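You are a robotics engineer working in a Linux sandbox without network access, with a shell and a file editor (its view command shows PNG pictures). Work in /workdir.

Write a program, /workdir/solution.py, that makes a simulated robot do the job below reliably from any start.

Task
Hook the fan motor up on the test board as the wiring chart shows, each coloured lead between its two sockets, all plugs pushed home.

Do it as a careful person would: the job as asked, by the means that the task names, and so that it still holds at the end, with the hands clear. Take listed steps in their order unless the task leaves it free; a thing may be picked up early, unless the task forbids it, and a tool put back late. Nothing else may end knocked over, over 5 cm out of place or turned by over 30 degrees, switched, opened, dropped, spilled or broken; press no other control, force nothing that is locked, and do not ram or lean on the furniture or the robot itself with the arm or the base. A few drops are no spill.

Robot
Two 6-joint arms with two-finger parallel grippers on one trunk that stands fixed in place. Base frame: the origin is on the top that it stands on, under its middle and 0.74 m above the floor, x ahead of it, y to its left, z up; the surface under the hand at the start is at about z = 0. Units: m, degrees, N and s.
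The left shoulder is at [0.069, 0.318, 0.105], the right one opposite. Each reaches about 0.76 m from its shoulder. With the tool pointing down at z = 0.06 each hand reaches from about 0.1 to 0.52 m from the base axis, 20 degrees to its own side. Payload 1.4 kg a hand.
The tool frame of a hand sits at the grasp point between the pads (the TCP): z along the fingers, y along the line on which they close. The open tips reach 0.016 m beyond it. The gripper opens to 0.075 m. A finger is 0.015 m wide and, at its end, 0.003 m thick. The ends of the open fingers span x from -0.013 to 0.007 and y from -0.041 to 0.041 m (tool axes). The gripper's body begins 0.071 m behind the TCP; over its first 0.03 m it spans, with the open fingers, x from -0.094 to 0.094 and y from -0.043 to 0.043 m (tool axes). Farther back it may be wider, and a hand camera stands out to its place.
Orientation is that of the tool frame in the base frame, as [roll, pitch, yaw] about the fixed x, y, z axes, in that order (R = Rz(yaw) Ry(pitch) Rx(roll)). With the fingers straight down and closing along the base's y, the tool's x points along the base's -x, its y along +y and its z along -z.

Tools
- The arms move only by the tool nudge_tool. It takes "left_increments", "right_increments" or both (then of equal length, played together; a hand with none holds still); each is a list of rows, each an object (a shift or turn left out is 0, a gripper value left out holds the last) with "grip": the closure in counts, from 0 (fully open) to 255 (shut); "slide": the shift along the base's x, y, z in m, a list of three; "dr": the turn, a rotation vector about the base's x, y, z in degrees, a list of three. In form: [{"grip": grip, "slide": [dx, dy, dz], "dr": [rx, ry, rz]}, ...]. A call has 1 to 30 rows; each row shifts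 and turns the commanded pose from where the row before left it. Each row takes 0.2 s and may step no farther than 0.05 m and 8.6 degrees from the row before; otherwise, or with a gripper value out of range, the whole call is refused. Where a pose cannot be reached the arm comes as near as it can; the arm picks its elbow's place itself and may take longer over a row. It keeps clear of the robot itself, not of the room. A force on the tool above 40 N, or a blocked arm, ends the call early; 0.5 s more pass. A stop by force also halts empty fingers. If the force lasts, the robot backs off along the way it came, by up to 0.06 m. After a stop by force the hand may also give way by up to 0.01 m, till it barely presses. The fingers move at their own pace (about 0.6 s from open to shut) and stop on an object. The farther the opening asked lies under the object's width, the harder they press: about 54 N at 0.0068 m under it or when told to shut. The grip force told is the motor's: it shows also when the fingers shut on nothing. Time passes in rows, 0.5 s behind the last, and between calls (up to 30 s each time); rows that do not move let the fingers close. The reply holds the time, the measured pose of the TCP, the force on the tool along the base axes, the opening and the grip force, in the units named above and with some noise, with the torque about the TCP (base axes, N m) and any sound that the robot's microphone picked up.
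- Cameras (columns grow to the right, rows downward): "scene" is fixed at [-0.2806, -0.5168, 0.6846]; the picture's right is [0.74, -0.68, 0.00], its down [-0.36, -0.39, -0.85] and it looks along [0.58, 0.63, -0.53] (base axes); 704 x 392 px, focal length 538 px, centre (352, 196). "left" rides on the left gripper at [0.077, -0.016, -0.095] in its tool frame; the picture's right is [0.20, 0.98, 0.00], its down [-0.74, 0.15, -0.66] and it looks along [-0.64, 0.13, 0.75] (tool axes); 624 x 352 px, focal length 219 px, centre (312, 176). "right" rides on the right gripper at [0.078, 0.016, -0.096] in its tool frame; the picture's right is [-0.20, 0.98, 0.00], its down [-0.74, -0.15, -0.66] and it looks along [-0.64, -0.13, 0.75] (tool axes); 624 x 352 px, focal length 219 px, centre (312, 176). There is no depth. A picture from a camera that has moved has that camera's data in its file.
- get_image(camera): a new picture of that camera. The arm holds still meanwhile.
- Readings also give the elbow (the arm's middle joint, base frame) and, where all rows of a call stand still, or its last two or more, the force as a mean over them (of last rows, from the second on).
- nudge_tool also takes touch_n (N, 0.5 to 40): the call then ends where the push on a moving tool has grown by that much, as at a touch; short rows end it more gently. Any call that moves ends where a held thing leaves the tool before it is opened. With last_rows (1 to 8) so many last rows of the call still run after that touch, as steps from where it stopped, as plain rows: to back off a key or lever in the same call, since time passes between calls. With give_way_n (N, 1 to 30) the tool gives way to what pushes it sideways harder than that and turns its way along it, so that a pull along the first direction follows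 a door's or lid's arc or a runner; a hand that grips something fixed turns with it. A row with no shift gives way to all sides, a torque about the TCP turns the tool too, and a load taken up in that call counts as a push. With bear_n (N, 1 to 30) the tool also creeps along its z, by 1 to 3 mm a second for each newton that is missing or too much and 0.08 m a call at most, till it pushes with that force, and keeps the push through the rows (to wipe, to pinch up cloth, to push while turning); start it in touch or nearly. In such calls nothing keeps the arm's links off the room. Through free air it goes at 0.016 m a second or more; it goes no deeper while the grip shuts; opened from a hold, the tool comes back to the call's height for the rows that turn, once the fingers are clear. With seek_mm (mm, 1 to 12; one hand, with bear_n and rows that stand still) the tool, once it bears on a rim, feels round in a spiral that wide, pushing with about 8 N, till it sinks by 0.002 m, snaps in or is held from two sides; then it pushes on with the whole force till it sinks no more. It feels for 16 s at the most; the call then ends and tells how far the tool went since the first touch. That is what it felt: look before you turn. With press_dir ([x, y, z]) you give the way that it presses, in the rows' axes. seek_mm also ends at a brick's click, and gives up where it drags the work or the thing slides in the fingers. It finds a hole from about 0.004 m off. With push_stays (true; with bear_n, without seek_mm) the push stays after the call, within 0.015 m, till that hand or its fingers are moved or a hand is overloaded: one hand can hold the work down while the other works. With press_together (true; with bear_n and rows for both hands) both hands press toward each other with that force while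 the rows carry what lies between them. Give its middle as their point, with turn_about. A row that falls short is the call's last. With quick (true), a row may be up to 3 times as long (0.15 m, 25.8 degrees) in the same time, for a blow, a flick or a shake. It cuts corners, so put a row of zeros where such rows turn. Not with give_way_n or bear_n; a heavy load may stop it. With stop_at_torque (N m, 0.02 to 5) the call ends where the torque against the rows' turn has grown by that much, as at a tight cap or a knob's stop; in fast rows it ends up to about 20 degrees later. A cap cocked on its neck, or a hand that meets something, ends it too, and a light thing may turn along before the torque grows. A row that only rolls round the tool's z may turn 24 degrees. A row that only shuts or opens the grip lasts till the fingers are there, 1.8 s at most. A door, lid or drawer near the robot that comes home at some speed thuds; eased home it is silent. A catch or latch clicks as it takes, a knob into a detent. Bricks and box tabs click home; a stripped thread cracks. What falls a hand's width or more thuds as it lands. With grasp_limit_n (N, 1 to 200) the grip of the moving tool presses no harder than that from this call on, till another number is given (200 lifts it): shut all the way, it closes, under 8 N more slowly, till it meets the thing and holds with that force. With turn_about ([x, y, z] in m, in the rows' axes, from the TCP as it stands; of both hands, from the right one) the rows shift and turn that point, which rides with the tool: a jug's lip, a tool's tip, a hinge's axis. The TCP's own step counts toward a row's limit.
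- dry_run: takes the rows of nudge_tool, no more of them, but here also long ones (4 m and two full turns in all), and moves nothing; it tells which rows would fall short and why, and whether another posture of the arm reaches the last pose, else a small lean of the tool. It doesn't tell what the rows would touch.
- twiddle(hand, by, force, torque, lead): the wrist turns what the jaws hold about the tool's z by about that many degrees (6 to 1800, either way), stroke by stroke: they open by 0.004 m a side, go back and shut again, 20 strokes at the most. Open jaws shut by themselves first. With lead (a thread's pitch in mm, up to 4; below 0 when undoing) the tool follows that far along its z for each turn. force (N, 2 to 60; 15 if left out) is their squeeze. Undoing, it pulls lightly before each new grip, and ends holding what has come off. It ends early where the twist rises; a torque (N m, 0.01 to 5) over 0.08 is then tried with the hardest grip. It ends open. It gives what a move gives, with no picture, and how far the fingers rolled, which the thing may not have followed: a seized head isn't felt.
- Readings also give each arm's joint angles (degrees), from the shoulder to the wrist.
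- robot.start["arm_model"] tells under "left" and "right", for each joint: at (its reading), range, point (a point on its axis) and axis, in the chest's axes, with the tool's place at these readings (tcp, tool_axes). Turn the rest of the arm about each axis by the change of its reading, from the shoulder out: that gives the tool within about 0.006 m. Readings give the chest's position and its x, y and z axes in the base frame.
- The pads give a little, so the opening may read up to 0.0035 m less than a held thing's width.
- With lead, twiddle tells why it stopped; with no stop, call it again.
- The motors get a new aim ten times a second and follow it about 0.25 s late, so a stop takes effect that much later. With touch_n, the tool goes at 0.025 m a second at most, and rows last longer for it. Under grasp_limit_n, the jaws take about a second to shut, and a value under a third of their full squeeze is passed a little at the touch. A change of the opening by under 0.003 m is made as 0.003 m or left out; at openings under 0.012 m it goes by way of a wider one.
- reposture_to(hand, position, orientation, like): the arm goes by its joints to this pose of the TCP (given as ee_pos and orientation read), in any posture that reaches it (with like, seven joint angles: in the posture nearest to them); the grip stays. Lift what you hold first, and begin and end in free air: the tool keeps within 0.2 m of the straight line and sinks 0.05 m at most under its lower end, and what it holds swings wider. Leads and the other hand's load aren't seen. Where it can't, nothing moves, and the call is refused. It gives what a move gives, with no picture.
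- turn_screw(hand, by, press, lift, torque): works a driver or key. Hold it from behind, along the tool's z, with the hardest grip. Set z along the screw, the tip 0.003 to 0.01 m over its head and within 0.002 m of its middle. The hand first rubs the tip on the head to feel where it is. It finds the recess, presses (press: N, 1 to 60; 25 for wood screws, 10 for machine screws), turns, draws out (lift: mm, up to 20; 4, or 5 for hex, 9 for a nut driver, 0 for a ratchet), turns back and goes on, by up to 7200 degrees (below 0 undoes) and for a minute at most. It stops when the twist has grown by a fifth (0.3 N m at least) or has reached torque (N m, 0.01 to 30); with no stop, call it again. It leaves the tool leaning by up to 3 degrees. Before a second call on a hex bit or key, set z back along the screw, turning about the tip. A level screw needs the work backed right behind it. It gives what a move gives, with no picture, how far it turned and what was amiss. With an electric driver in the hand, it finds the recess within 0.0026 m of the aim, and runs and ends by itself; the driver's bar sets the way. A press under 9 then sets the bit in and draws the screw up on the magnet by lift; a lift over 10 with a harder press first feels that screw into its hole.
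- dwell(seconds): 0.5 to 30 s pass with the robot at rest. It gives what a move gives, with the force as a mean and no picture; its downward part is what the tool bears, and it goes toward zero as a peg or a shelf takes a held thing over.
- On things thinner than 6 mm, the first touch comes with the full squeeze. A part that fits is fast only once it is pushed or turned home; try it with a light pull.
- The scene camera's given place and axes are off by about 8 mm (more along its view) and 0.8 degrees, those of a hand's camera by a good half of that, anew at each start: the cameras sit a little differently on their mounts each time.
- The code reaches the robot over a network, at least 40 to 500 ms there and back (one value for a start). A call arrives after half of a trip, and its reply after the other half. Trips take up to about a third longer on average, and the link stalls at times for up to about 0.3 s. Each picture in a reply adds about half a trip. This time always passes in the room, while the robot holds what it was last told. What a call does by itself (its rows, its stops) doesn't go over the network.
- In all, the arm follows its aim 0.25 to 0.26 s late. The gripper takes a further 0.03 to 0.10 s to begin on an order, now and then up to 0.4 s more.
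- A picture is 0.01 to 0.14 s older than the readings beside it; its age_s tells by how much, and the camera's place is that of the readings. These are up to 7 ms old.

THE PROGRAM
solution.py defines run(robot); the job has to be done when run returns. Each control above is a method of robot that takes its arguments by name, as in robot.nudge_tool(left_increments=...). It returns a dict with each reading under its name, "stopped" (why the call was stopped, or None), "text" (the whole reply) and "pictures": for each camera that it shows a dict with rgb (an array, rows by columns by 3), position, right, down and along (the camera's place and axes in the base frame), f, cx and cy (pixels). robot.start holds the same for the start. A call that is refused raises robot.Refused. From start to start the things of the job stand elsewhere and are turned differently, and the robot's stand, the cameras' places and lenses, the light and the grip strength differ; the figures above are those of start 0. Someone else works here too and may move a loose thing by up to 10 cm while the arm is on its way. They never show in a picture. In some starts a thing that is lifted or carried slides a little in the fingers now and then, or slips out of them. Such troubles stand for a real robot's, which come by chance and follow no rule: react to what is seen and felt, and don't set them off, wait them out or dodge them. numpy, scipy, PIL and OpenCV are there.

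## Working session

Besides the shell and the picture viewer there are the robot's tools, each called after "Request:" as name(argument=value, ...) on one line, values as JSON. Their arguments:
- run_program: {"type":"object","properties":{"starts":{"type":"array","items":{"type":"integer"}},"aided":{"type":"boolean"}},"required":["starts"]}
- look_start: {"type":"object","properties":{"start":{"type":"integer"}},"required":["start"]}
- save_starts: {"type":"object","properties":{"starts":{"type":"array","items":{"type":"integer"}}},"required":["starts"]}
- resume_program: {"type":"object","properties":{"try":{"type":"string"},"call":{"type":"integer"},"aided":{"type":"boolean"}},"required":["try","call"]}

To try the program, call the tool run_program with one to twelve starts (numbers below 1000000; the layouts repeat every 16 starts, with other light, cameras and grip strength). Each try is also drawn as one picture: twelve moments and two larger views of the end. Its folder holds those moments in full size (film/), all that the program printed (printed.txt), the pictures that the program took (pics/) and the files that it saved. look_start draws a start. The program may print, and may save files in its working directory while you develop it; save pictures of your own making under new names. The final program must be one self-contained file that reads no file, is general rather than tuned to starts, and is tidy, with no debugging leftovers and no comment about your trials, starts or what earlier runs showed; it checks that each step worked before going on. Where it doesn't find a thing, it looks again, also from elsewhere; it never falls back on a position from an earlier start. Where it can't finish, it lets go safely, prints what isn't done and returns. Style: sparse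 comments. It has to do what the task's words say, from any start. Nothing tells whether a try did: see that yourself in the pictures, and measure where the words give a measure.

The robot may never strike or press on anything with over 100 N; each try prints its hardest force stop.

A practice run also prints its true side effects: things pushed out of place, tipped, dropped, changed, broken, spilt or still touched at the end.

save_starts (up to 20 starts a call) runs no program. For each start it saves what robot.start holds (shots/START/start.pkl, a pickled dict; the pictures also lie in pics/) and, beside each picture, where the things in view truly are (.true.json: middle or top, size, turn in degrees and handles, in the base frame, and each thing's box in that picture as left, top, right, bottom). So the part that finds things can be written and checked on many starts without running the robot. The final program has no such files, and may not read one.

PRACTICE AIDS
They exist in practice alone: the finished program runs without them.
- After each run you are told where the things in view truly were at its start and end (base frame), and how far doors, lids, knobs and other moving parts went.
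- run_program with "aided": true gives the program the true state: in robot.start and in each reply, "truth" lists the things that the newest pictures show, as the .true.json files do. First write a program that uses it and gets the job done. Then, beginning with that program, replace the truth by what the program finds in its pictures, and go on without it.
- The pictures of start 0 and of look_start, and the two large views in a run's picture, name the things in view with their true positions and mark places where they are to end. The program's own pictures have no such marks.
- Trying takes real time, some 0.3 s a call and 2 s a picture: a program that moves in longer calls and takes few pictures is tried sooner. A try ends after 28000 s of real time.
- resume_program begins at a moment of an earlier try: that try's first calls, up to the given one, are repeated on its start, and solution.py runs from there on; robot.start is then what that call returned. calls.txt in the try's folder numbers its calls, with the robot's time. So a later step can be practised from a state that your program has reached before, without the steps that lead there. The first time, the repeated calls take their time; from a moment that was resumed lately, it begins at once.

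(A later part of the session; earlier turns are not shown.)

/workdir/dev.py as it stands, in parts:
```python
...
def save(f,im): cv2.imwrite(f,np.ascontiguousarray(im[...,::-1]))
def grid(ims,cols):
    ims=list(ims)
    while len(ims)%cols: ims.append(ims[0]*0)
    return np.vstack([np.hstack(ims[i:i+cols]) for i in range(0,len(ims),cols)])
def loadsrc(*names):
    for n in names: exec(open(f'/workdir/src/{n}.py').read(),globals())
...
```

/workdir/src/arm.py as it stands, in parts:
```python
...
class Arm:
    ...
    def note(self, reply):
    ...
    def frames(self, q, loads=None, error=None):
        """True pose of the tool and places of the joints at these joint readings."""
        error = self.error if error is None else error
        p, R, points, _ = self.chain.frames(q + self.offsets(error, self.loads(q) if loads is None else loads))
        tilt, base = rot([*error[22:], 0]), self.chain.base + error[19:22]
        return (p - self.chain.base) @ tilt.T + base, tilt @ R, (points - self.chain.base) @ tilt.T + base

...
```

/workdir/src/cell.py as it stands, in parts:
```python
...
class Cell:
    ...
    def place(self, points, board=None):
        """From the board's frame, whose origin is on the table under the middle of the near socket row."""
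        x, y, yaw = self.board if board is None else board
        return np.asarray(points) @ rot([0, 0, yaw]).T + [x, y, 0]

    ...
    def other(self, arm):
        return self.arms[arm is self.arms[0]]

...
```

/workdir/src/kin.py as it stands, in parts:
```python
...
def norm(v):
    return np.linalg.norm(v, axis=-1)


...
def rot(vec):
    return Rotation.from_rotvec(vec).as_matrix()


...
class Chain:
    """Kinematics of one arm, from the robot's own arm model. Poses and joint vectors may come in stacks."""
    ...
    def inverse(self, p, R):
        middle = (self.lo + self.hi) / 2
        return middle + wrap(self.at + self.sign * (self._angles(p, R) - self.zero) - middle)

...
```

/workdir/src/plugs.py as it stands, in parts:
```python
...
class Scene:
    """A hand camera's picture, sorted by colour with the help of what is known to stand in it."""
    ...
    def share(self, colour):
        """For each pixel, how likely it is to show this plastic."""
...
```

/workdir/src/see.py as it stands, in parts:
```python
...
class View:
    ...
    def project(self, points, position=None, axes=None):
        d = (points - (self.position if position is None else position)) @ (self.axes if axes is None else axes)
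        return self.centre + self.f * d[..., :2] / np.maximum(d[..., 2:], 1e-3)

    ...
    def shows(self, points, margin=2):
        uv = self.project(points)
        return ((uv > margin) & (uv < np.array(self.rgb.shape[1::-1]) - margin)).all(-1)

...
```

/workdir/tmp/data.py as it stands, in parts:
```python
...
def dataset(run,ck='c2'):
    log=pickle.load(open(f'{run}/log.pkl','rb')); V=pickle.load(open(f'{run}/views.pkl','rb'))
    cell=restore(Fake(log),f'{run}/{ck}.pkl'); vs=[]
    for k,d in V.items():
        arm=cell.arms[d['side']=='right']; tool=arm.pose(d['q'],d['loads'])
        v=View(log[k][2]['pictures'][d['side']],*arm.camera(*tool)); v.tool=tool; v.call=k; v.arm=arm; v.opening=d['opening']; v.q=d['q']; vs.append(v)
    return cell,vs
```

View /workdir/start0/pics/000_scene.png

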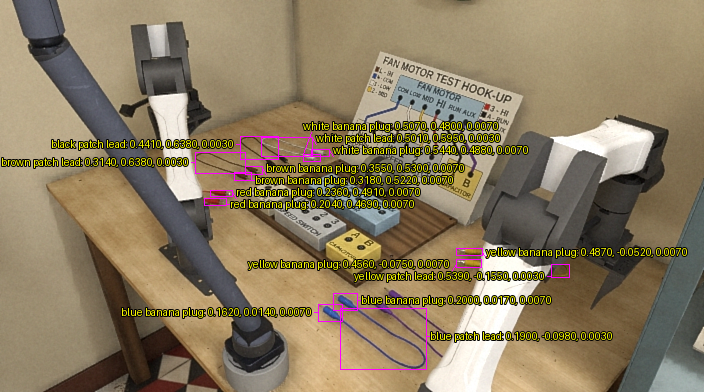

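```bash
cd /workdir && ls exp runs tmp | tr '\n' ' '; echo; for f in tmp/data.py tmp/p3.py tmp/p4.py sim.py exp/s1.py sh.py; do echo "## $f"; cat $f; done
```

```text
exp: e1.py e10.py e11.py e12.py e13.py e14.py e15.py e2.py e3.py e4.py e5.py e6.py e7.py e8.py e9.py s1.py  runs: 002_start1 003_start8 004_start8 005_start0 005_start3 005_start8 006_start8 007_start8 008_start8 009_start8 010_start8 011_start8 012_start8 013_start8 014_start8 015_start8 016_start8 017_start8 018_start8 019_start8 020_start0 020_start3 020_start5 020_start7 020_start8 020_start9 021_start1 021_start10 021_start11 021_start12 021_start13 021_start14 021_start15 021_start2 021_start4 021_start5 021_start6 021_start9  tmp: a.png b.png ba.py ba2.py c1.pkl c1.py c2.pkl c2.py c3.py c4.py c5.py c6.py c7.py c8.py c9.py col.pkl data.pkl data.py det.py det0.pkl det0.png det1.pkl det3.png det8.png g.py k.py m0.png m1.png m2.png m3.png p1.py p2.py p3.py p4.py t1.py t2.py t3.py t4.py t5.py t6.py t7.py t8.py t9.py z0.png 
## tmp/data.py
exec(open('/workdir/dev.py').read()); loadsrc('see','arm','cell','devtools')
def dataset(run,ck='c2'):
    log=pickle.load(open(f'{run}/log.pkl','rb')); V=pickle.load(open(f'{run}/views.pkl','rb'))
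    cell=restore(Fake(log),f'{run}/{ck}.pkl'); vs=[]
    for k,d in V.items():
        arm=cell.arms[d['side']=='right']; tool=arm.pose(d['q'],d['loads'])
        v=View(log[k][2]['pictures'][d['side']],*arm.camera(*tool)); v.tool=tool; v.call=k; v.arm=arm; v.opening=d['opening']; v.q=d['q']; vs.append(v)
    return cell,vs
## tmp/p3.py
exec(open('/workdir/tmp/data.py').read()); loadsrc('plugs')
import time
R=[]
for r in sorted(glob.glob('/workdir/runs/021_*'))[int(sys.argv[1])::2]:
    cell,vs=dataset(r); s=int(r.split('start')[1]); t0=time.time()
    for v in vs[::3][:5]+vs[16:]:
        o=cell.other(v.arm); log=v.arm.robot.log; o.note([l[2] for l in log[:v.call] if 'left_ee_pos' in l[2]][-1])
        sc=Scene(cell,v.arm,v)
        for c in PLASTICS:
            for p in find_plugs(sc,c): R.append((s,v.call,c,p.tip,p.axis,p.score,norm(p.tip-v.position),cell.local(p.at(0.03))))
    print(s,time.time()-t0)
pickle.dump(R,open(f'/workdir/tmp/det{sys.argv[1]}.pkl','wb'))
## tmp/p4.py
exec(open('/workdir/dev.py').read())
R=pickle.load(open('/workdir/tmp/det0.pkl','rb'))+pickle.load(open('/workdir/tmp/det1.pkl','rb'))
errs=[]; sc={}
for s in sorted(set(r[0] for r in R)):
    for c in 'blue brown white yellow red black purple'.split():
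        D=sorted([r for r in R if r[0]==s and r[2]==c],key=lambda r:-r[5]); cl=[]
        for r in D:
            for g in cl:
                if norm(g[0][7][:2]-r[7][:2])<0.018: g.append(r); break
            else: cl.append([r])
        cl.sort(key=lambda g:-sum(r[5]**2 for r in g))
        if len(cl)<2: print('MISSING',s,c,len(cl))
        for g in cl[:2]:
            for r in g:
                sc.setdefault(c,[]).append(r[5]); d=r[3]-g[0][3]; ang=np.degrees(np.arccos(np.clip(r[4]@g[0][4],-1,1)))
                if r is not g[0]: errs.append([*d*1e3,ang,r[5]])
                if ang>60: print('FLIP',s,r[1],c,round(r[5],2),round(r[6],2))
        for g in cl[2:]: print('FALSE',s,[r[1] for r in g],c,[round(r[5],2) for r in g],np.round(g[0][7],3))
E_=np.array(errs); 
for lo in (0.3,0.45,0.6): e=E_[(E_[:,4]>lo)&(E_[:,3]<60)]; print(lo,len(e),np.percentile(abs(e[:,:4]),[50,90,99],0).round(1).tolist())
for c,x in sc.items(): print(c,len(x),np.percentile(x,[10,50,90]).round(2))
## sim.py
# kinematic stand-in for the robot (dev only)
import copy
class Sim:
    Refused=type('Refused',(Exception,),{})
    def __init__(s,start):
        s.start=pickle.load(open(f'/workdir/shots/{start}/start.pkl','rb')); s.t=0; s.n=0
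        s.pose={k:(np.array(s.start[k+'_ee_pos']),Rotation.from_euler('xyz',s.start[k+'_orientation'],degrees=True).as_matrix()) for k in('left','right')}
        s.pose0=dict(s.pose); s.op={'left':.075,'right':.075}; s.trace=[]
    def nudge_tool(s,**kw):
        for k in s.pose:
            rows=kw.get(k+'_increments',[]); assert len(rows)<=30
            for r in rows:
                p,R=s.pose[k]; assert np.linalg.norm(r.get('slide',[0]))<=.05 and np.linalg.norm(r.get('dr',[0]))<=8.6
                s.pose[k]=p+r.get('slide',0),rot(np.radians(r.get('dr',[0,0,0])))@R; s.t+=.2; s.trace.append((k,*s.pose[k]))
                if 'grip' in r: s.op[k]=max(.012,.075*(1-r['grip']/255))
        s.t+=.8; s.n+=1; out={k:v for k,v in s.start.items() if k not in('pictures','arm_model')}; out['time_s']=round(s.t,1); out['text']=''; out['stopped']=None
        for k,(p,R) in s.pose.items(): out[k+'_ee_pos']=p; out[k+'_orientation']=Rotation.from_matrix(R).as_euler('xyz',degrees=True); out[k+'_opening']=s.op[k]
        return out
    def get_image(s,camera):
        s.t+=.3; pic=dict(s.start['pictures'][camera])
        if camera!='scene':
            (p0,R0),(p,R)=s.pose0[camera],s.pose[camera]; M=R@R0.T
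            pic['position']=p+M@(np.array(pic['position'])-p0)
            for k in('right','down','along'): pic[k]=M@np.array(pic[k])
        return {'pictures':{camera:pic}}
## exp/s1.py
def run(robot):
    rec=Rec(robot)
    try:
        cell=Cell(rec); n,B=find_board(View(robot.start['pictures']['scene'])); cell.board=cell.board_guess=B; say('board',n,B)
        for arm in cell.arms:
            t=time.process_time(); cell.calibrate(arm); rep(arm,'cal'); say(len(arm.sightings),getattr(arm,'misfit',None),arm.tip_pixels is not None,np.round(arm.error*1000,1),cell.board,'trim',np.degrees(arm.trim),'cpu',time.process_time()-t)
        checkpoint(cell,'c1')
        g=plane_grid(-0.24,0.34,-0.36,0.37,0.0065,0.03).reshape(-1,3); T=cell.place(g); T=T[(cell.room(T+0.0*UP)>0.005)&(T[:,0]>0.08)&(T[:,0]<0.62)&(abs(g[:,1])>0.13)]
        left=np.ones(len(T),bool); O=[cell.outlooks(a,[-0.2,-0.45,0.1],[0.25,0.45,0.22],T,0.85) for a in cell.arms]
        for k in range(8):
            opts=[(( seen[:,left].sum(1)-3*abs(q-a.q).max(1)),a,q,seen) for a,(q,seen,_) in zip(cell.arms,O) if len(a.sightings)>3]
            s,a,q,seen=max(opts,key=lambda o:o[0].max()); i=s.argmax()
            if seen[i][left].sum()<4: break
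            a.run(cell.way_to(a,q[i],OPEN),hold=1); rep(a,'survey'); a.look(); left&=~seen[i]; say('left',left.sum(),len(T))
        checkpoint(cell,'c2')
    finally:
        finish(rec)
## sh.py
# usage: sh.py [run] cols scale [crop x0,y0,x1,y1|-] [calls...]  -> tmp/a.png  (default: all pictures of the log)
import sys, pickle, glob, cv2, numpy as np
a=sys.argv[1:]
run=a.pop(0) if a[0].startswith('runs') else sorted(glob.glob('runs/*'))[-1]
cols,sc,crop=int(a[0]),float(a[1]),a[2]; want=[int(x) for x in a[3:]]
log=pickle.load(open(run+'/log.pkl','rb')); ims=[]
for k,(n,kw,o) in enumerate(log):
    if n=='get_image' and (not want or k in want):
        im=o['pictures'][kw['camera']]['rgb']
        if kw['camera']=='scene': im=cv2.resize(im,(624,352))
        if crop!='-': x0,y0,x1,y1=map(int,crop.split(',')); im=im[y0:y1,x0:x1]
        im=(255*(im/255)**0.8).astype(np.uint8)
        im=cv2.resize(im,None,fx=sc,fy=sc,interpolation=cv2.INTER_CUBIC if sc>1 else cv2.INTER_AREA)[...,::-1].copy()
        cv2.putText(im,str(k),(4,14),0,0.5,(0,255,0),1); ims.append(im)
while len(ims)%cols: ims.append(ims[0]*0)
cv2.imwrite('tmp/a.png',np.vstack([np.hstack(ims[i:i+cols]) for i in range(0,len(ims),cols)]))
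```

```bash
cd /workdir && cat dev.py; for f in exp/e7.py exp/e8.py exp/e9.py exp/e13.py exp/e14.py exp/e15.py; do echo "## $f"; cat $f; done
```

```text
import pickle, json, glob, os, sys
exec(open('/workdir/src/kin.py').read())
np.set_printoptions(precision=4,suppress=True,linewidth=160)
def loadpic(f):
    f=f[:-4] if f.endswith('.png') else f
    d=json.load(open(f+'.json')); d={k:(np.array(v) if isinstance(v,list) else v) for k,v in d.items()}
    d['rgb']=cv2.imread(f+'.png')[...,::-1].copy(); return d
def proj(p,X):
    d=np.asarray(X)-p['position']; z=d@p['along']
    return np.stack([p['cx']+p['f']*(d@p['right'])/z,p['cy']+p['f']*(d@p['down'])/z],-1)
def rect(p,z,x0,x1,y0,y1,res):
    xs=np.arange(x1,x0,-res); ys=np.arange(y1,y0,-res)
    X=np.stack(np.broadcast_arrays(xs[:,None],ys[None,:],z),-1)
    uv=(proj(p,X)-0.5).astype(np.float32)
    uv[(X-p['position'])@p['along']<0.01]=-10
    return cv2.remap(p['rgb'],uv[...,0],uv[...,1],cv2.INTER_CUBIC)
def save(f,im): cv2.imwrite(f,np.ascontiguousarray(im[...,::-1]))
def grid(ims,cols):
    ims=list(ims)
    while len(ims)%cols: ims.append(ims[0]*0)
    return np.vstack([np.hstack(ims[i:i+cols]) for i in range(0,len(ims),cols)])
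def loadsrc(*names):
    for n in names: exec(open(f'/workdir/src/{n}.py').read(),globals())
class Fake:
    Refused=Exception
    def __init__(s,log): s.start=log[0][2]; s.log=log
def viewof(arm,pic):
    arm.robot=type('R',(),{'get_image':lambda s,camera:{'pictures':{camera:pic}}})()
    return arm.look()
## exp/e7.py
def run(robot):
    rec=Rec(robot)
    try:
        cell=restore(rec,'/workdir/runs/008_start8/c2.pkl'); a=cell.arms['left']; r=cell.arms['right']; B=cell.board
        G=np.array([-0.002,0,0.0107])
        mv(a,a.goal[0]+[0.02,0.03,0.05],tag='up')
        assert cell.travel(r,np.array([0.335,0.05,0.09]),TR(80,35),margin=0.02,grip=0.075); rep(r,'observer')
        R=TR(0,15); xw=B[0]+0.030; y=B[1]+0.155
        at=lambda x,z: np.array([xw+x,y,z])-R@G
        mv(a,at(0.04,0.09),R,tag='over')
        settle(a,at(0.032,0.056),n=1,tag='pre'); a.look(); r.look()
        a.run([],grip=0,hold=3,grasp_limit_n=15); rep(a,'soft'); a.look()
        for x in (0.022,0.014,0.007,0.002,-0.002):
            mv(a,at(x,0.058),tag=f'push{x}',step=0.003); a.look(); r.look()
        mv(a,at(0.015,0.058),tag='back'); a.run([],grip=0,hold=3,grasp_limit_n=200); rep(a,'hard')
        mv(a,at(0.015,0.1),tag='away'); a.look(); r.look(); rec.get_image(camera='scene')
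        checkpoint(cell,'c3')
    finally:
        finish(rec)
## exp/e8.py
def run(robot):
    rec=Rec(robot)
    try:
        cell=restore(rec,'/workdir/runs/011_start8/c3.pkl'); a=cell.arms['left']; r=cell.arms['right']; B=cell.board
        G=np.array([-0.002,0,0.0107])
        R=TR(0,15); xw=B[0]+0.030; y=B[1]+0.155
        at=lambda x,z: np.array([xw+x,y,z])-R@G
        mv(a,at(0.034,0.09),R,tag='over')
        mv(a,at(0.032,0.050),tag='pre')
        a.run([],grip=0,hold=5,grasp_limit_n=3); rep(a,'soft'); a.look(); r.look()
        checkpoint(cell,'c4')
        for x in (0.014,0.004,-0.004,-0.012):
            mv(a,at(x,0.055),tag=f'push{x}',step=0.003); a.look(); r.look()
        a.run([],grip=0,hold=3,grasp_limit_n=200); rep(a,'hard')
        mv(a,at(0.02,0.06),tag='back')
        mv(a,at(0.02,0.1),tag='away'); a.look(); r.look()
        checkpoint(cell,'c5')
    finally:
        finish(rec)
## exp/e9.py
def run(robot):
    rec=Rec(robot)
    try:
        cell=restore(rec,'/workdir/runs/012_start8/c5.pkl'); a=cell.arms['left']; r=cell.arms['right']; B=cell.board
        T=np.array([0.0055,-0.001,0.043]); R=TR(0,18); S=cell.sockets()[1]
        assert cell.travel(r,np.array([0.30,0.05,0.075]),TR(85,42),margin=0.01,grip=0.075); rep(r,'observer')
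        at=lambda z: S+[0,0,z]-R@T
        mv(a,at(0.02),R,tag='over')
        fine(a,at(0.006),tag='hover',n=4); v=a.look(); r.look()
        i,uv=match_sockets(v,cell.sockets(),0.003,0.012); say('miss',i,np.round((v.on_plane(uv,S[2])-cell.sockets()[i])*1000,1).tolist())
        checkpoint(cell,'c6')
        fine(a,at(0.0),tag='touch',n=1); a.look(); r.look()
        for k in range(9):
            out=rec.nudge_tool(left_increments=[{'slide':[0,0,-0.0025]}]*2+[{}]*3); a.note(out); a.aim=(a.aim[0]-[0,0,0.005],a.aim[1]); rep(a,f'down{k}')
            p,RR=a.pose(); say('   tip',np.round((p+RR@T-S)*1000,1))
            if k%2==0: a.look(); r.look()
        checkpoint(cell,'c7')
    finally:
        finish(rec)
## exp/e13.py
def run(robot):
    rec=Rec(robot)
    try:
        cell=restore(rec,'/workdir/runs/013_start8/c6.pkl'); a=cell.arms['left']; r=cell.arms['right']; B=cell.board
        T=np.array([0.0046,-0.0015,0.043]); S=cell.sockets()[1]+[0.012,0.016,0]
        def tip():
            p,RR=a.pose(); return np.round((p+RR@T-S)*1000,1)
        def d(): return np.round(np.degrees(a.chain.inverse(*a.aim)-a.q),2)
        R=TR(0,18); at=lambda z: S+[0,0,z]-R@T
        J=lambda z: a.joints(at(z),R)
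        a.run([J(0.02)]*2)
        for name,zs,back in [('slow',[.01,.01,.007,.004,.002,0,-.002,-.004,-.006,-.008],0),('fast',[.012,.012,.005,-.002,-.008],0),('back',[.012,.005,-.002,-.008],1),('backslow',[.012,.008,.005,.002,-.001,-.004,-.008],1),('one',[.008,.008,-.008],0)]:
            say(name)
            for k in range(6):
                pre=[J(0.012)]+[J(0.012)-np.array([1,1,1,-1,1,1])*np.radians([0.7,1.2,1,1,1,1])]*2 if back else []
                a.run(pre+[J(z) for z in zs]); say('  ',tip(),a.force,d())
        for deep in (0.008,0.015,0.025):
            for mode in ('same','next'):
                a.run([J(0.03),J(0.03),J(0.02),J(0.015)]); say('before',deep,mode,tip(),d())
                down=[J(z) for z in np.linspace(0.01,-deep,6)]+[J(-deep)]*2; up=[J(z) for z in np.linspace(-deep,0.03,6)[1:]]
                if mode=='same': a.run(down+up)
                else:
                    a.run(down); say('   pressed',tip(),a.force,d()); a.run(up)
        a.run([J(0.03),J(0.03),J(0.02),J(0.015)]); say('end',tip(),d())
    finally:
        finish(rec)
## exp/e14.py
def run(robot):
    rec=Rec(robot)
    try:
        cell=restore(rec,'/workdir/runs/013_start8/c7.pkl'); a=cell.arms['left']; r=cell.arms['right']; B=cell.board
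        p,R=a.pose(); R=a.goal[1]
        a.goal=p-[0,0,0.024],R
        mv(a,p+[0,0,0.002],tag='relax',step=0.01)
        a.run([],grip=0.026,hold=2); rep(a,'open'); a.look()
        mv(a,p-0.05*R[:,2],tag='up'); a.look(); r.look()
        assert cell.travel(a,np.array([0.2,0.25,0.13]),TR(-20,10),margin=0.03,grip=0.075); a.look(); r.look()
        rec.get_image(camera='scene')
        assert cell.travel(a,np.array([0.36,0.27,0.14]),TR(0,-25),margin=0.03,grip=0.075); a.look(); r.look()
        checkpoint(cell,'c8')
    finally:
        finish(rec)
## exp/e15.py
def run(robot):
    rec=Rec(robot)
    try:
        cell=restore(rec,'/workdir/runs/013_start8/c6.pkl'); a=cell.arms['left']; r=cell.arms['right']; B=cell.board
        T=np.array([0.0046,-0.0015,0.043]); S=cell.sockets()[1]
        def tip():
            p,RR=a.pose(); return p+RR@T-S
        def show(t): say('  ',t,np.round(tip()*1000,1),a.force,'snap' if 'snap' in rec.last['text'] else '')
        shift=np.zeros(3)
        cases=[(0,1.5,18),(1.5,0,18),(-1.5,0,18),(0,-1.5,18),(1.5,1.5,18),(-1.3,-1.3,18),(0,0,24),(0,0,12),(0,0,29),(0,0,7)]
        for n,(dx,dy,lean) in enumerate([(0,5,18)]+cases):
            R=TR(0,lean); o=np.array([dx,dy,0])/1000; say('CASE',dx,dy,lean)
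            J=lambda z,x=0,y=0: a.joints(S+o+shift+[x,y,z]-R@T,R)
            for k in range(1 if lean==18 else 3):
                a.run([J(0.012)]+[J(0.012)-np.array([1,1,1,-1,1,1])*np.radians([0.7,1.2,1,1,1,1])]+[J(z) for z in (.012,.005,-.002,-.007)]); show('land')
                e=tip()-o
                if e[2]>-0.003:
                    if n==0: shift[:2]-=e[:2]; break
                    if np.linalg.norm(e[:2])>0.0005: shift[:2]-=0.5*e[:2]
                    for amp in (0.005,0.009):
                        a.run([J(-0.007,amp*math.cos(t),amp*math.sin(t)) for t in np.arange(7)*math.pi/3]+[J(-0.008)]); show(f'wig{amp}')
                        if tip()[2]<-0.003: break
                if tip()[2]<-0.003:
                    if lean!=18:
                        a.run([J(-0.014),J(-0.02)]); show('push'); a.look()
                    break
            a.run([J(0.0),J(0.015),J(0.022)]); show('out')
    finally:
        finish(rec)
```

```bash
cd /workdir && python3 sh.py runs/021_start4 3 0.8 - $(python3 -c "
import pickle
V=pickle.load(open('runs/021_start4/views.pkl','rb')); print(*list(V)[15:24])")
```

```text
(no output)
```

View /workdir/tmp/a.png

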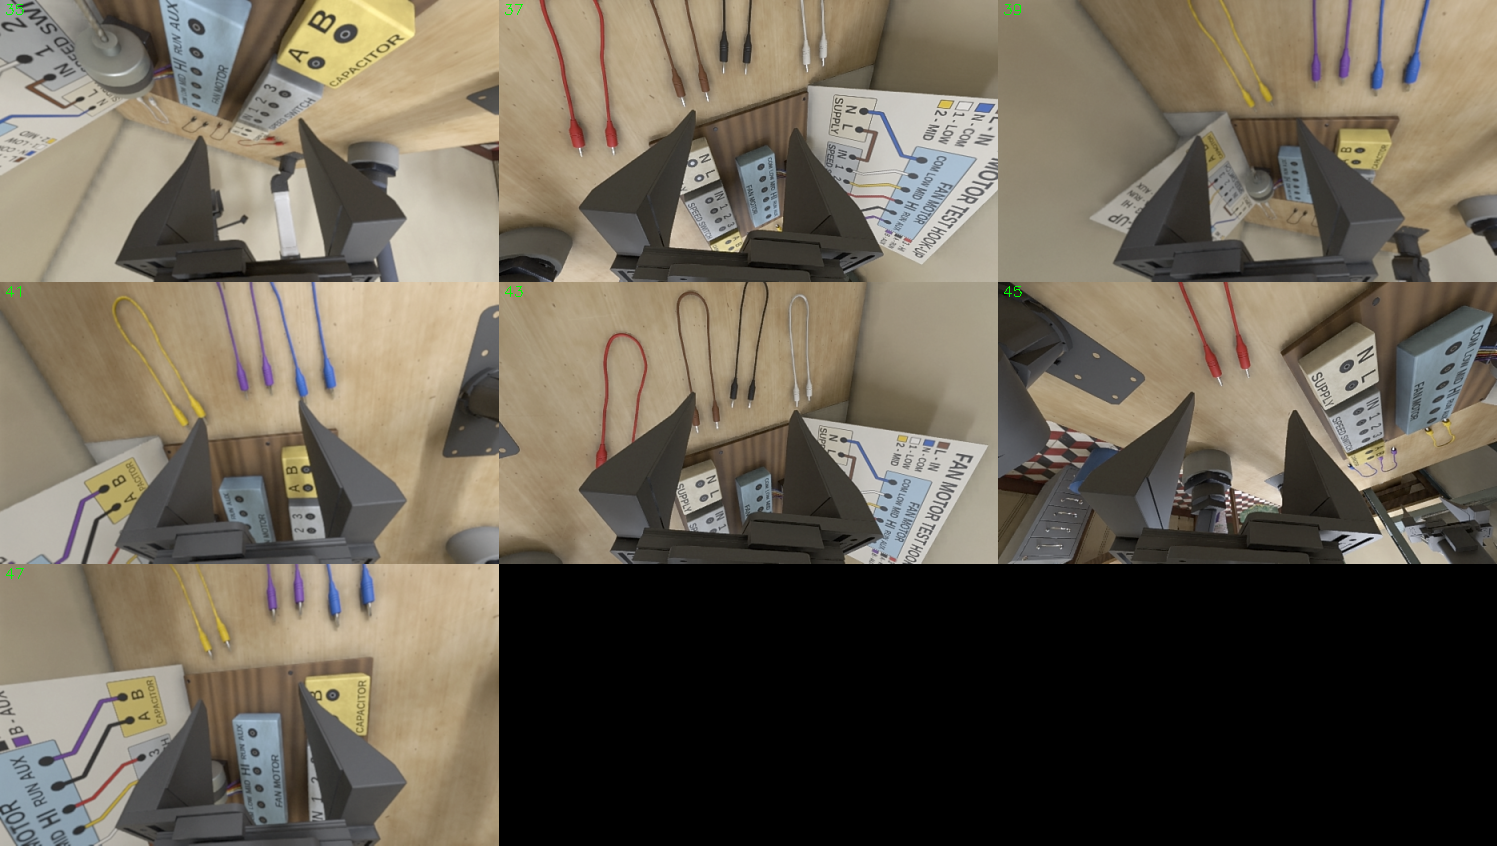

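```bash
cd /workdir && python3 - <<'E'
import pickle,cv2,numpy as np
ims=[]
for run in ('009','012','013'):
    log=pickle.load(open(f'runs/{run}_start8/log.pkl','rb'))
    L=[o['pictures']['left']['rgb'] for n,kw,o in log if n=='get_image' and kw['camera']=='left']
    print(run,len(L))
    pick={'009':[0,-2,-1],'012':[0,2,4,5],'013':[0,1,3,-1]}[run]
    for i in pick:
        im=L[i][70:190,280:390]; im=(255*(im/255)**0.75).astype(np.uint8)
        ims.append(cv2.resize(im,None,fx=3.2,fy=3.2,interpolation=cv2.INTER_CUBIC))
ims.append(ims[0]*0)
cv2.imwrite('tmp/a.png',np.vstack([np.hstack(ims[i:i+4]) for i in range(0,12,4)])[...,::-1])
E
```

```text
009 8
012 6
013 7
```

View /workdir/tmp/a.png

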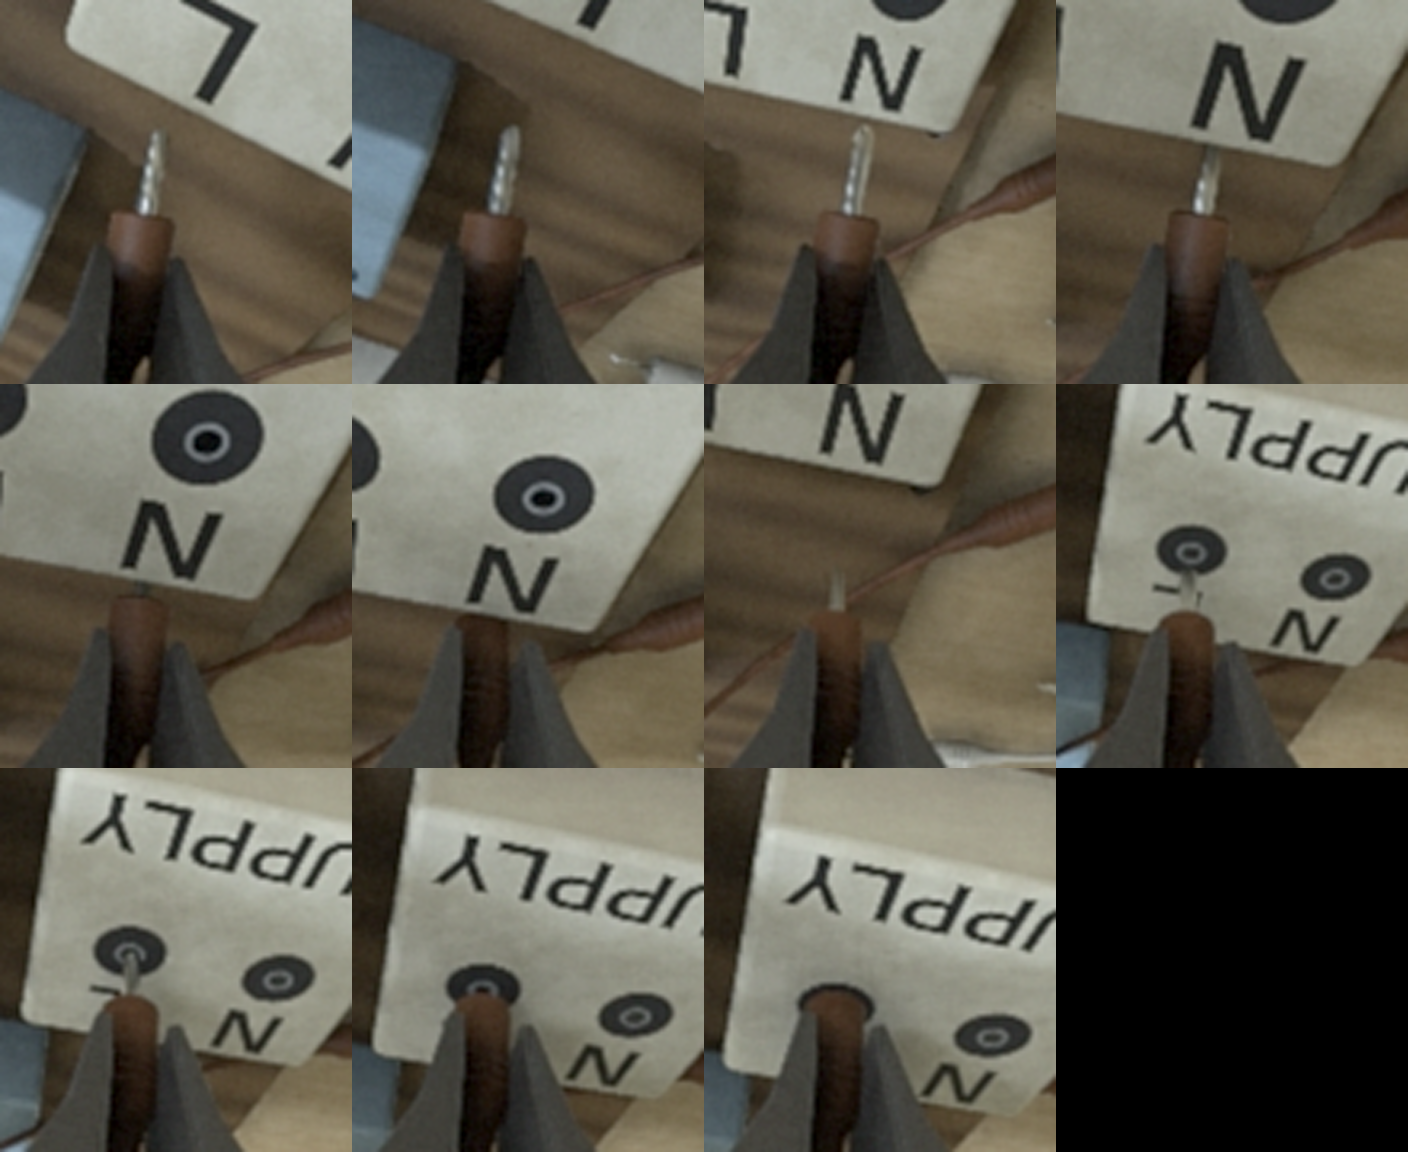

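```bash
cd /workdir && cat > tmp/p5.py <<'E'
exec(open('/workdir/tmp/data.py').read()); loadsrc('plugs')
ims=[]
for s,call in ((4,37),(5,None),(10,None),(13,None)):
    cell,vs=dataset(f'runs/021_start{s}')
    P=cell.place([0.17,0.27,0.006])
    v=min([v for v in vs[16:] if v.shows(P,30)],key=lambda v:norm(v.position-P))
    o=cell.other(v.arm); o.note([l[2] for l in v.arm.robot.log[:v.call] if 'left_ee_pos' in l[2]][-1])
    sc=Scene(cell,v.arm,v); u0,v0=np.clip(v.project(P).astype(int)-[90,55],0,[444,242])
    row=[v.rgb]+[np.repeat((255*sc.share(c))[...,None],3,2).astype(np.uint8) for c in('black','white')]
    ims+=[cv2.resize(im[v0:v0+110,u0:u0+180],None,fx=2.6,fy=2.6,interpolation=cv2.INTER_CUBIC) for im in row]
save('tmp/a.png',grid(ims,3))
E
OMP_NUM_THREADS=1 python3 tmp/p5.py; cat old/src_v1/arm.py | sed -n '/def run/,/def line/p' | head -50
```

```text
    def run(self, path, grip=None, hold=0, **options):
        """Plays a list of joint vectors, one per row. False if the robot stopped short."""
        rows, (p0, R0), q0 = [], self.aim, self.q
        for q in path:
            p, R = self.chain.forward(q)
            turn = rotvec(R @ R0.T)
            n = math.ceil(max(np.linalg.norm(p - p0) / 0.049, np.linalg.norm(turn) / 0.148, 1e-3))
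            rows += [{"slide": ((p - p0) / n).tolist(), "dr": np.degrees(turn / n).tolist()} for _ in range(n)]
            self.play = float(np.clip(self.play + (q[0] - q0[0]) / 0.006, -1, 1))
            p0, R0, q0 = p, R, q
        rows += [{"slide": [0.0, 0.0, 0.0]} for _ in range(hold)]
        if grip is not None:
            rows = [dict(row, grip=int(np.clip(round(255 * (1 - grip / 0.075)), 0, 255))) for row in rows]
        self.aim = p0, R0
        for i in range(0, len(rows), 30):
            reply = self.robot.nudge_tool(**{self.side + "_increments": rows[i:i + 30]}, **options)
            self.note(reply)
            if self.stopped or "out of reach" in reply["text"]:
                self.aim, self.goal = self.read, self.pose()
                return False
        return True

    def line(self, p, R, step=0.025, turn=0.11):
```

View /workdir/tmp/a.png

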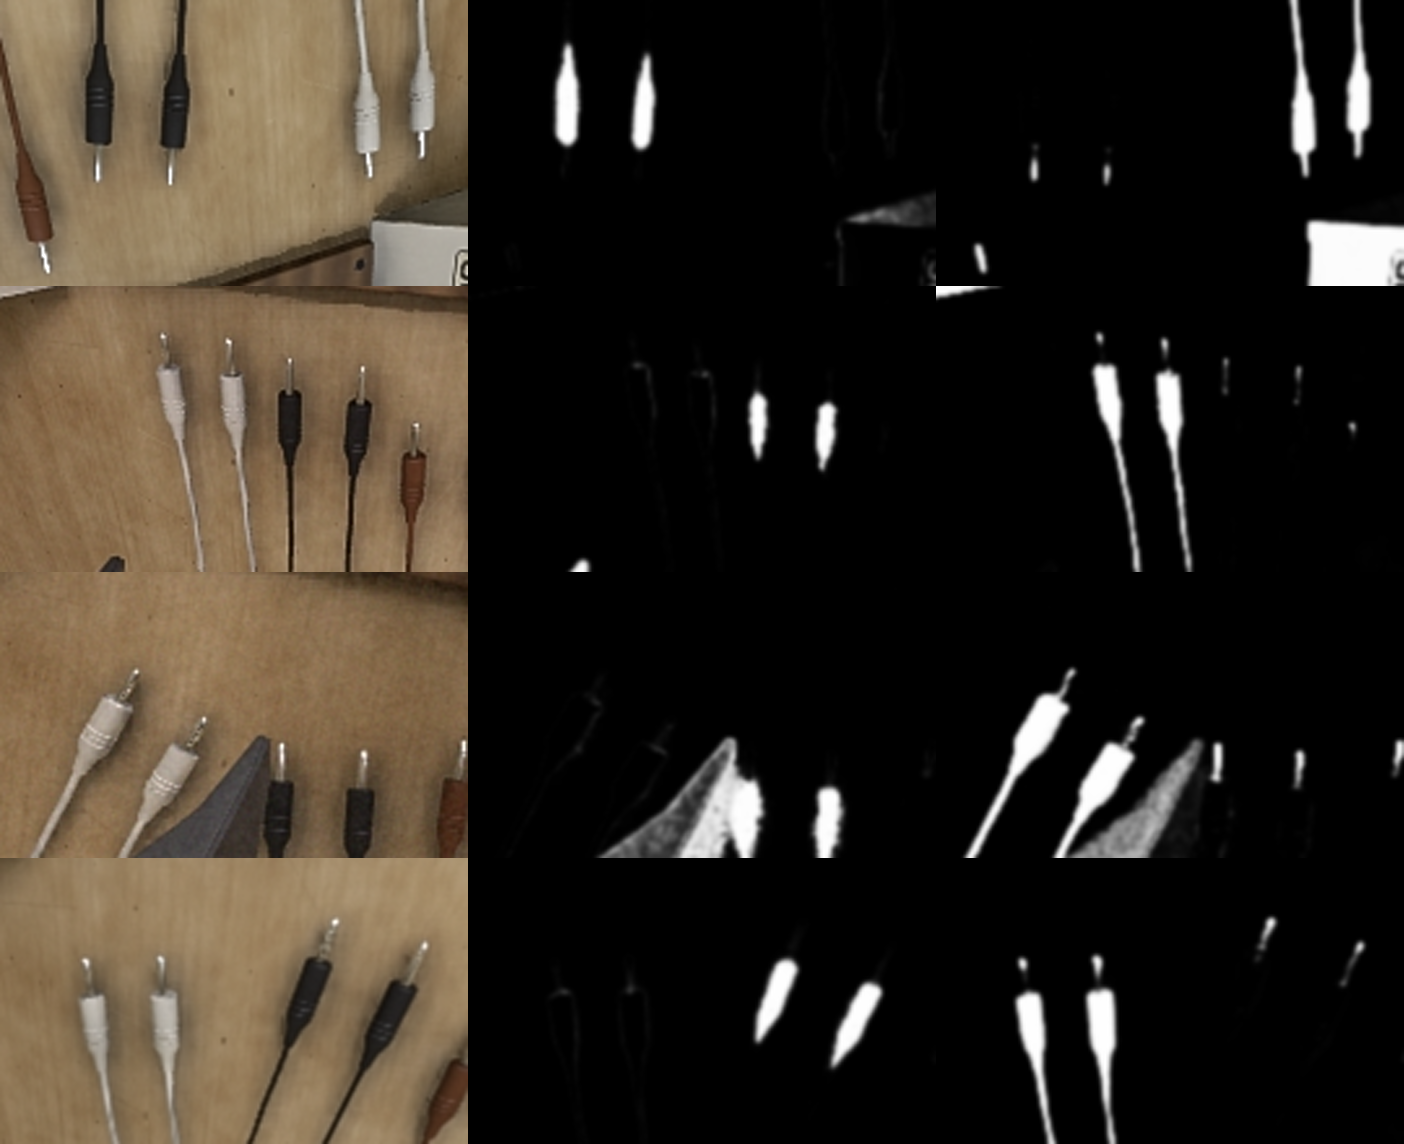

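```bash
cd /workdir && cat > tmp/k2.py <<'E'
exec(open('/workdir/dev.py').read())
st=pickle.load(open('shots/8/start.pkl','rb'))
for run in ('013','017','019'):
    log=pickle.load(open(f'runs/{run}_start8/log.pkl','rb'))
    ch=Chain(st['arm_model']['left'],np.array(st['chest position']))
    def rd(o): return np.array(o['left_ee_pos']),Rotation.from_euler('xyz',o['left_orientation'],degrees=True).as_matrix()
    aim=None; D=[];Tq=[]
    for n,kw,o in log[1:]:
        if n!='nudge_tool' or 'left_increments' not in kw: continue
        if aim is None: aim=rd(o); 
        else:
            for r in kw['left_increments']: aim=aim[0]+r.get('slide',0),rot(np.radians(r.get('dr',[0,0,0])))@aim[1]
        q=ch.inverse(*rd(o)); qa=ch.inverse(*aim); p,R,pts,ax=ch.frames(q)
        F=np.array(o['left_ft_force']);M=np.array(o['left_moment'])
        D.append(qa-q); Tq.append(-((np.cross(p-pts,F)+M)*ax).sum(1))
    D=np.array(D);Tq=np.array(Tq); ok=np.isfinite(D).all(1); D=D[ok];Tq=Tq[ok]
    print(run,len(D))
    for j in range(6):
        k,c=np.polyfit(D[:,j],Tq[:,j],1); print('  J',j+1,'k %.1f'%k,'res %.3f'%np.std(Tq[:,j]-k*D[:,j]-c),'std %.3f'%Tq[:,j].std(),'range deg',np.degrees([D[:,j].min(),D[:,j].max()]).round(1))
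E
python3 tmp/k2.py; cat runs/012_start8/say.txt | cut -c1-170; cat runs/013_start8/say.txt | cut -c1-170 | tail -22
```

```text
013 15
  J 1 k 17.9 res 0.151 std 0.158 range deg [-0.8  0. ]
  J 2 k 80.8 res 0.899 std 1.848 range deg [0.  4.1]
  J 3 k 78.0 res 0.563 std 2.058 range deg [-1.4  3.3]
  J 4 k 0.5 res 0.627 std 0.627 range deg [-5.   0.7]
  J 5 k -9.5 res 0.084 std 0.095 range deg [-1.  0.]
  J 6 k -1.3 res 0.068 std 0.068 range deg [-0.9  0. ]
017 47
  J 1 k 27.5 res 0.182 std 0.203 range deg [0.  0.7]
  J 2 k 50.2 res 0.911 std 1.055 range deg [0.  4.3]
  J 3 k 98.3 res 0.481 std 1.511 range deg [-0.9  2.7]
  J 4 k -21.5 res 0.408 std 0.517 range deg [-4.5  0.1]
  J 5 k -10.1 res 0.107 std 0.115 range deg [-0.1  0.9]
  J 6 k 13.8 res 0.066 std 0.092 range deg [0.  1.3]
019 36
  J 1 k 10.1 res 0.181 std 0.183 range deg [-0.5  0.1]
  J 2 k 98.9 res 0.648 std 1.144 range deg [-1.1  1.1]
  J 3 k 89.8 res 0.483 std 1.524 range deg [-2.2  1.3]
  J 4 k -17.2 res 0.300 std 0.399 range deg [-1.6  2.5]
  J 5 k 1.3 res 0.110 std 0.110 range deg [-0.8  0.2]
  J 6 k 7.6 res 0.056 std 0.060 range deg [-0.3  0.4]
#1 over p[338.9 183.3 100.1] e[-6.   1.1  0.3] r[0.5 0.  0.3] F[-5.1  0.8 -1.5] op 0.0121 gf 59.2  
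#2 pre p[342.7 182.9  65.6] e[-0.1  0.7  5.8] r[ 0.1 -0.9  0.3] F[-0.5 -0.4  2.2] op 0.0121 gf 60.4  
#3 soft p[342.5 182.7  65.8] e[-0.3  0.5  5.9] r[ 0.2 -0.9  0.4] F[-1.  -0.3  1.9] op 0.0125 gf 7.3  
CHECKPOINT c4 call 5
#6 push0.014 p[333.2 184.7  65.7] e[8.3 2.4 0.9] r[ 0.1 -1.2  0.4] F[ 6.1 -1.3  1. ] op 0.0125 gf 7.1  
#9 push0.004 p[327.8 181.7  67.2] e[13.  -0.5  2.4] r[-0.1 -2.5 -0. ] F[ 6.4 -1.   1.7] op 0.0125 gf 6.8  
#12 push-0.004 p[322.1 181.4  67.1] e[15.3 -0.9  2.3] r[-0.4 -2.9  0.4] F[ 5.6 -0.9  2. ] op 0.0126 gf 5.0  
#15 push-0.012 p[315.5 180.8  68.9] e[16.7 -1.5  4.1] r[-0.3 -3.4  0.2] F[ 6.3 -0.3  1.1] op 0.0126 gf 5.0  
#18 hard p[315.4 180.9  68.8] e[16.6 -1.4  4. ] r[-0.4 -3.5  0.2] F[ 6.5 -1.3  0.8] op 0.0117 gf 59.9  
#19 back p[328.7 181.2  70.9] e[-2.1 -1.   1. ] r[ 0.1 -0.6 -0.2] F[-6.8  2.3 -4.1] op 0.0117 gf 59.5  
#20 away p[328.3 183.  103.7] e[-2.6  0.7 -6.1] r[ 0.7  0.7 -0.1] F[ 0.3 -0.6 -3.6] op 0.0117 gf 60.4  
CHECKPOINT c5 call 22
CHECKPOINT c6 call 8
#9 touch p[276.4 146.6  88.4] e[-0.6  0.3 -0.7] r[ 0.3  0.1 -0. ] F[ 1.7 -1.9  3.4] op 0.0117 gf 59.7  
   e [ 0.05  0.1   1.42 -1.81  0.62  0.35] -> [-0.31 -0.08 -0.08 -0.08 -0.21 -0.06] d [-0.08  0.62  0.47 -0.63  0.29  0.39]
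#12 down0 p[276.2 146.   87.6] e[-0.8 -0.3 -1.5] r[ 0.2  0.2 -0.1] F[ 0.8 -2.   9.1] op 0.0117 gf 59.6  
   tip [-0.9 -0.1 -1.6]
#15 down1 p[275.6 146.1  81.2] e[-1.4 -0.1 -8. ] r[-0.   0.  -0.1] F[1.3 0.2 4. ] op 0.0117 gf 60.0  
   tip [-1.5 -0.1 -8. ]
#16 down2 p[275.7 146.4  78. ] e[ -1.4   0.2 -11.1] r[ 0.  -0.1 -0. ] F[-0.4  0.8  5.3] op 0.0117 gf 60.4  
   tip [ -1.3   0.2 -11.1]
#19 down3 p[275.7 145.9  76.2] e[ -1.4  -0.4 -12.9] r[-0.1 -0.1 -0.1] F[ 1.  -0.2  7.8] op 0.0117 gf 59.8  
   tip [ -1.3  -0.5 -12.9]
#20 down4 p[275.6 146.7  75.2] e[ -1.4   0.4 -13.9] r[-0.1 -0.2  0. ] F[ 0.8 -0.5 12.7] op 0.0117 gf 60.2  
   tip [ -1.3   0.3 -13.9]
#23 down5 p[275.6 146.   71.4] e[ -1.4  -0.3 -17.8] r[-0.2 -0.4 -0. ] F[ 0.9 -0.7 13.3] op 0.0117 gf 60.2  ['heard: snap']
   tip [ -1.1  -0.4 -17.7]
#24 down6 p[275.7 146.2  71. ] e[ -1.3  -0.1 -18.1] r[-0.2 -0.5 -0. ] F[-1.5 -0.4 17.3] op 0.0117 gf 60.7  
   tip [ -0.9  -0.3 -18. ]
#27 down7 p[275.8 146.4  70.5] e[ -1.2   0.1 -18.7] r[-0.4 -0.8 -0. ] F[-1.1  0.8 19.7] op 0.0117 gf 60.0  
   tip [ -0.6  -0.2 -18.5]
#28 down8 p[276.2 146.1  69.8] e[ -0.8  -0.2 -19.3] r[-0.6 -1.2  0. ] F[-3.1  1.7 22.7] op 0.0117 gf 60.1  
   tip [  0.1  -0.6 -19.2]
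CHECKPOINT c7 call 30
```

```bash
cd /workdir && cat > tmp/k2.py <<'E'
exec(open('/workdir/dev.py').read())
st=pickle.load(open('shots/8/start.pkl','rb'))
ch=Chain(st['arm_model']['left'],np.array(st['chest position'])); print(ch.links,ch.wrist)
for run in ('012','013'):
    log=pickle.load(open(f'runs/{run}_start8/log.pkl','rb'))
    def rd(o): return np.array(o['left_ee_pos']),Rotation.from_euler('xyz',o['left_orientation'],degrees=True).as_matrix()
    aim=None
    for n,kw,o in log[1:]:
        if n!='nudge_tool' or 'left_increments' not in kw: continue
        if aim is None: aim=rd(o); 
        else:
            for r in kw['left_increments']: aim=aim[0]+r.get('slide',0),rot(np.radians(r.get('dr',[0,0,0])))@aim[1]
        q=ch.inverse(*rd(o)); qa=ch.inverse(*aim); p,R,pts,ax=ch.frames(q)
        F=np.array(o['left_ft_force']);M=np.array(o['left_moment'])
        print(run,np.degrees(qa-q).round(1),(-((np.cross(p-pts,F))*ax).sum(1)).round(2),F,M)
E
python3 tmp/k2.py
```

```text
[0.264  0.2522 0.0739] [-0.0441  0.     -0.1663]
012 [0. 0. 0. 0. 0. 0.] [-0.4  -0.45 -1.75 -1.26  0.21  0.05] [-5.1  0.8 -1.5] [0.03 0.03 0.07]
012 [ 0.3  0.   1.2 -0.2  0.1  0.3] [-0.18  0.65  0.53  0.    0.09 -0.02] [-0.5 -0.4  2.2] [0.05 0.1  0.02]
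012 [ 0.2  0.   1.2 -0.2 -0.   0.2] [-0.21  0.54  0.29 -0.13  0.11 -0.01] [-1.  -0.3  1.9] [0.04 0.04 0.09]
012 [ 0.9 -1.5  1.5  1.4  0.1  1.2] [ 0.39  0.5   2.11  1.51 -0.21 -0.07] [ 6.1 -1.3  1. ] [ 0.1   0.01 -0.09]
012 [ 1.  -1.4  1.6  2.5 -0.2  1.4] [ 0.53  0.69  2.34  1.57 -0.3  -0.06] [ 6.4 -1.   1.7] [ 0.06 -0.02 -0.09]
012 [ 1.3 -1.5  1.6  3.  -0.2  1.3] [ 0.47  0.74  2.2   1.4  -0.26 -0.05] [ 5.6 -0.9  2. ] [ 0.03 -0.13 -0.06]
012 [ 1.2 -1.3  1.8  3.2 -0.5  1.4] [ 0.73  0.48  2.03  1.44 -0.42 -0.03] [ 6.3 -0.3  1.1] [ 0.08  0.   -0.07]
012 [ 1.2 -1.2  1.6  3.3 -0.4  1.4] [ 0.49  0.42  2.12  1.58 -0.28 -0.07] [ 6.5 -1.3  0.8] [ 0.03  0.08 -0.01]
012 [ 0.4 -0.2  0.3  0.7  0.2  0.4] [-0.21 -1.39 -3.25 -1.87  0.11  0.12] [-6.8  2.3 -4.1] [-0.05 -0.09  0.01]
012 [ 0.3 -1.4  0.   0.8  0.3  0.6] [-0.13 -1.03 -0.87  0.03  0.07 -0.02] [ 0.3 -0.6 -3.6] [ 0.01 -0.09 -0.01]
013 [0. 0. 0. 0. 0. 0.] [-0.05  0.59  2.32  1.61  0.02 -0.18] [ 5.  -3.8  2.5] [0.01 0.1  0.  ]
013 [-0.4  0.1 -0.1 -0.2 -0.3 -0.3] [ 0.07  0.48  1.47  0.93 -0.05 -0.09] [ 3.  -1.9  1.8] [0.01 0.09 0.01]
013 [-0.8  1.3 -1.4 -0.2 -1.  -0.9] [-0.37 -0.59 -1.67 -1.01  0.24  0.06] [-3.9  1.2 -2.2] [0.05 0.03 0.06]
013 [-0.4  0.1 -1.4  0.1 -0.3 -0.1] [ 0.03 -0.49 -0.25  0.2  -0.01 -0.02] [ 1.  -0.6 -1.9] [ 0.03  0.06 -0.04]
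013 [-0.5  1.4 -1.2  0.7 -0.7 -0.8] [-0.28 -0.3  -1.28 -0.91  0.17  0.07] [-3.5  1.3 -1.1] [ 0.01 -0.02  0.09]
013 [-0.3  1.   0.1 -0.1 -0.2 -0. ] [-0.15  0.91  1.67  0.74  0.07 -0.09] [ 1.7 -1.9  3.4] [ 0.09  0.1  -0.03]
013 [-0.4  1.1  0.9 -1.1 -0.1 -0.1] [-0.32  2.37  3.13  0.8   0.15 -0.11] [ 0.8 -2.   9.1] [ 0.05  0.02 -0.03]
013 [-0.4  1.4  0.3 -0.6  0.  -0. ] [ 0.26  1.05  1.41  0.38 -0.17 -0.  ] [1.3 0.2 4. ] [ 0.01  0.09 -0.08]
013 [-0.4  1.6  0.6 -1.  -0.1 -0.1] [ 0.11  1.35  1.3   0.02 -0.09  0.03] [-0.4  0.8  5.3] [ 0.02  0.08 -0.05]
013 [-0.4  1.7  1.2 -1.7  0.  -0.1] [ 0.12  2.03  2.51  0.54 -0.1  -0.03] [ 1.  -0.2  7.8] [ 0.02  0.14 -0.04]
013 [-0.3  2.1  1.7 -2.5 -0.1 -0.1] [ 0.02  3.29  3.93  0.74 -0.06 -0.05] [ 0.8 -0.5 12.7] [ 0.12  0.3  -0.01]
013 [-0.5  2.3  1.8 -2.6 -0.2 -0.2] [-0.01  3.46  4.17  0.83 -0.05 -0.06] [ 0.9 -0.7 13.3] [ 0.13  0.29 -0.04]
013 [-0.4  2.8  2.5 -3.6 -0.1 -0.1] [-0.33  4.43  4.72  0.5   0.13 -0.05] [-1.5 -0.4 17.3] [ 0.15  0.3  -0.01]
013 [-0.4  3.4  2.9 -4.3 -0.2 -0.1] [ 0.    5.04  5.33  0.53 -0.09 -0.01] [-1.1  0.8 19.7] [0.2  0.29 0.  ]
013 [-0.5  4.1  3.3 -5.  -0.3 -0.2] [-0.12  5.75  5.61  0.18 -0.03  0.02] [-3.1  1.7 22.7] [0.3  0.29 0.05]
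```

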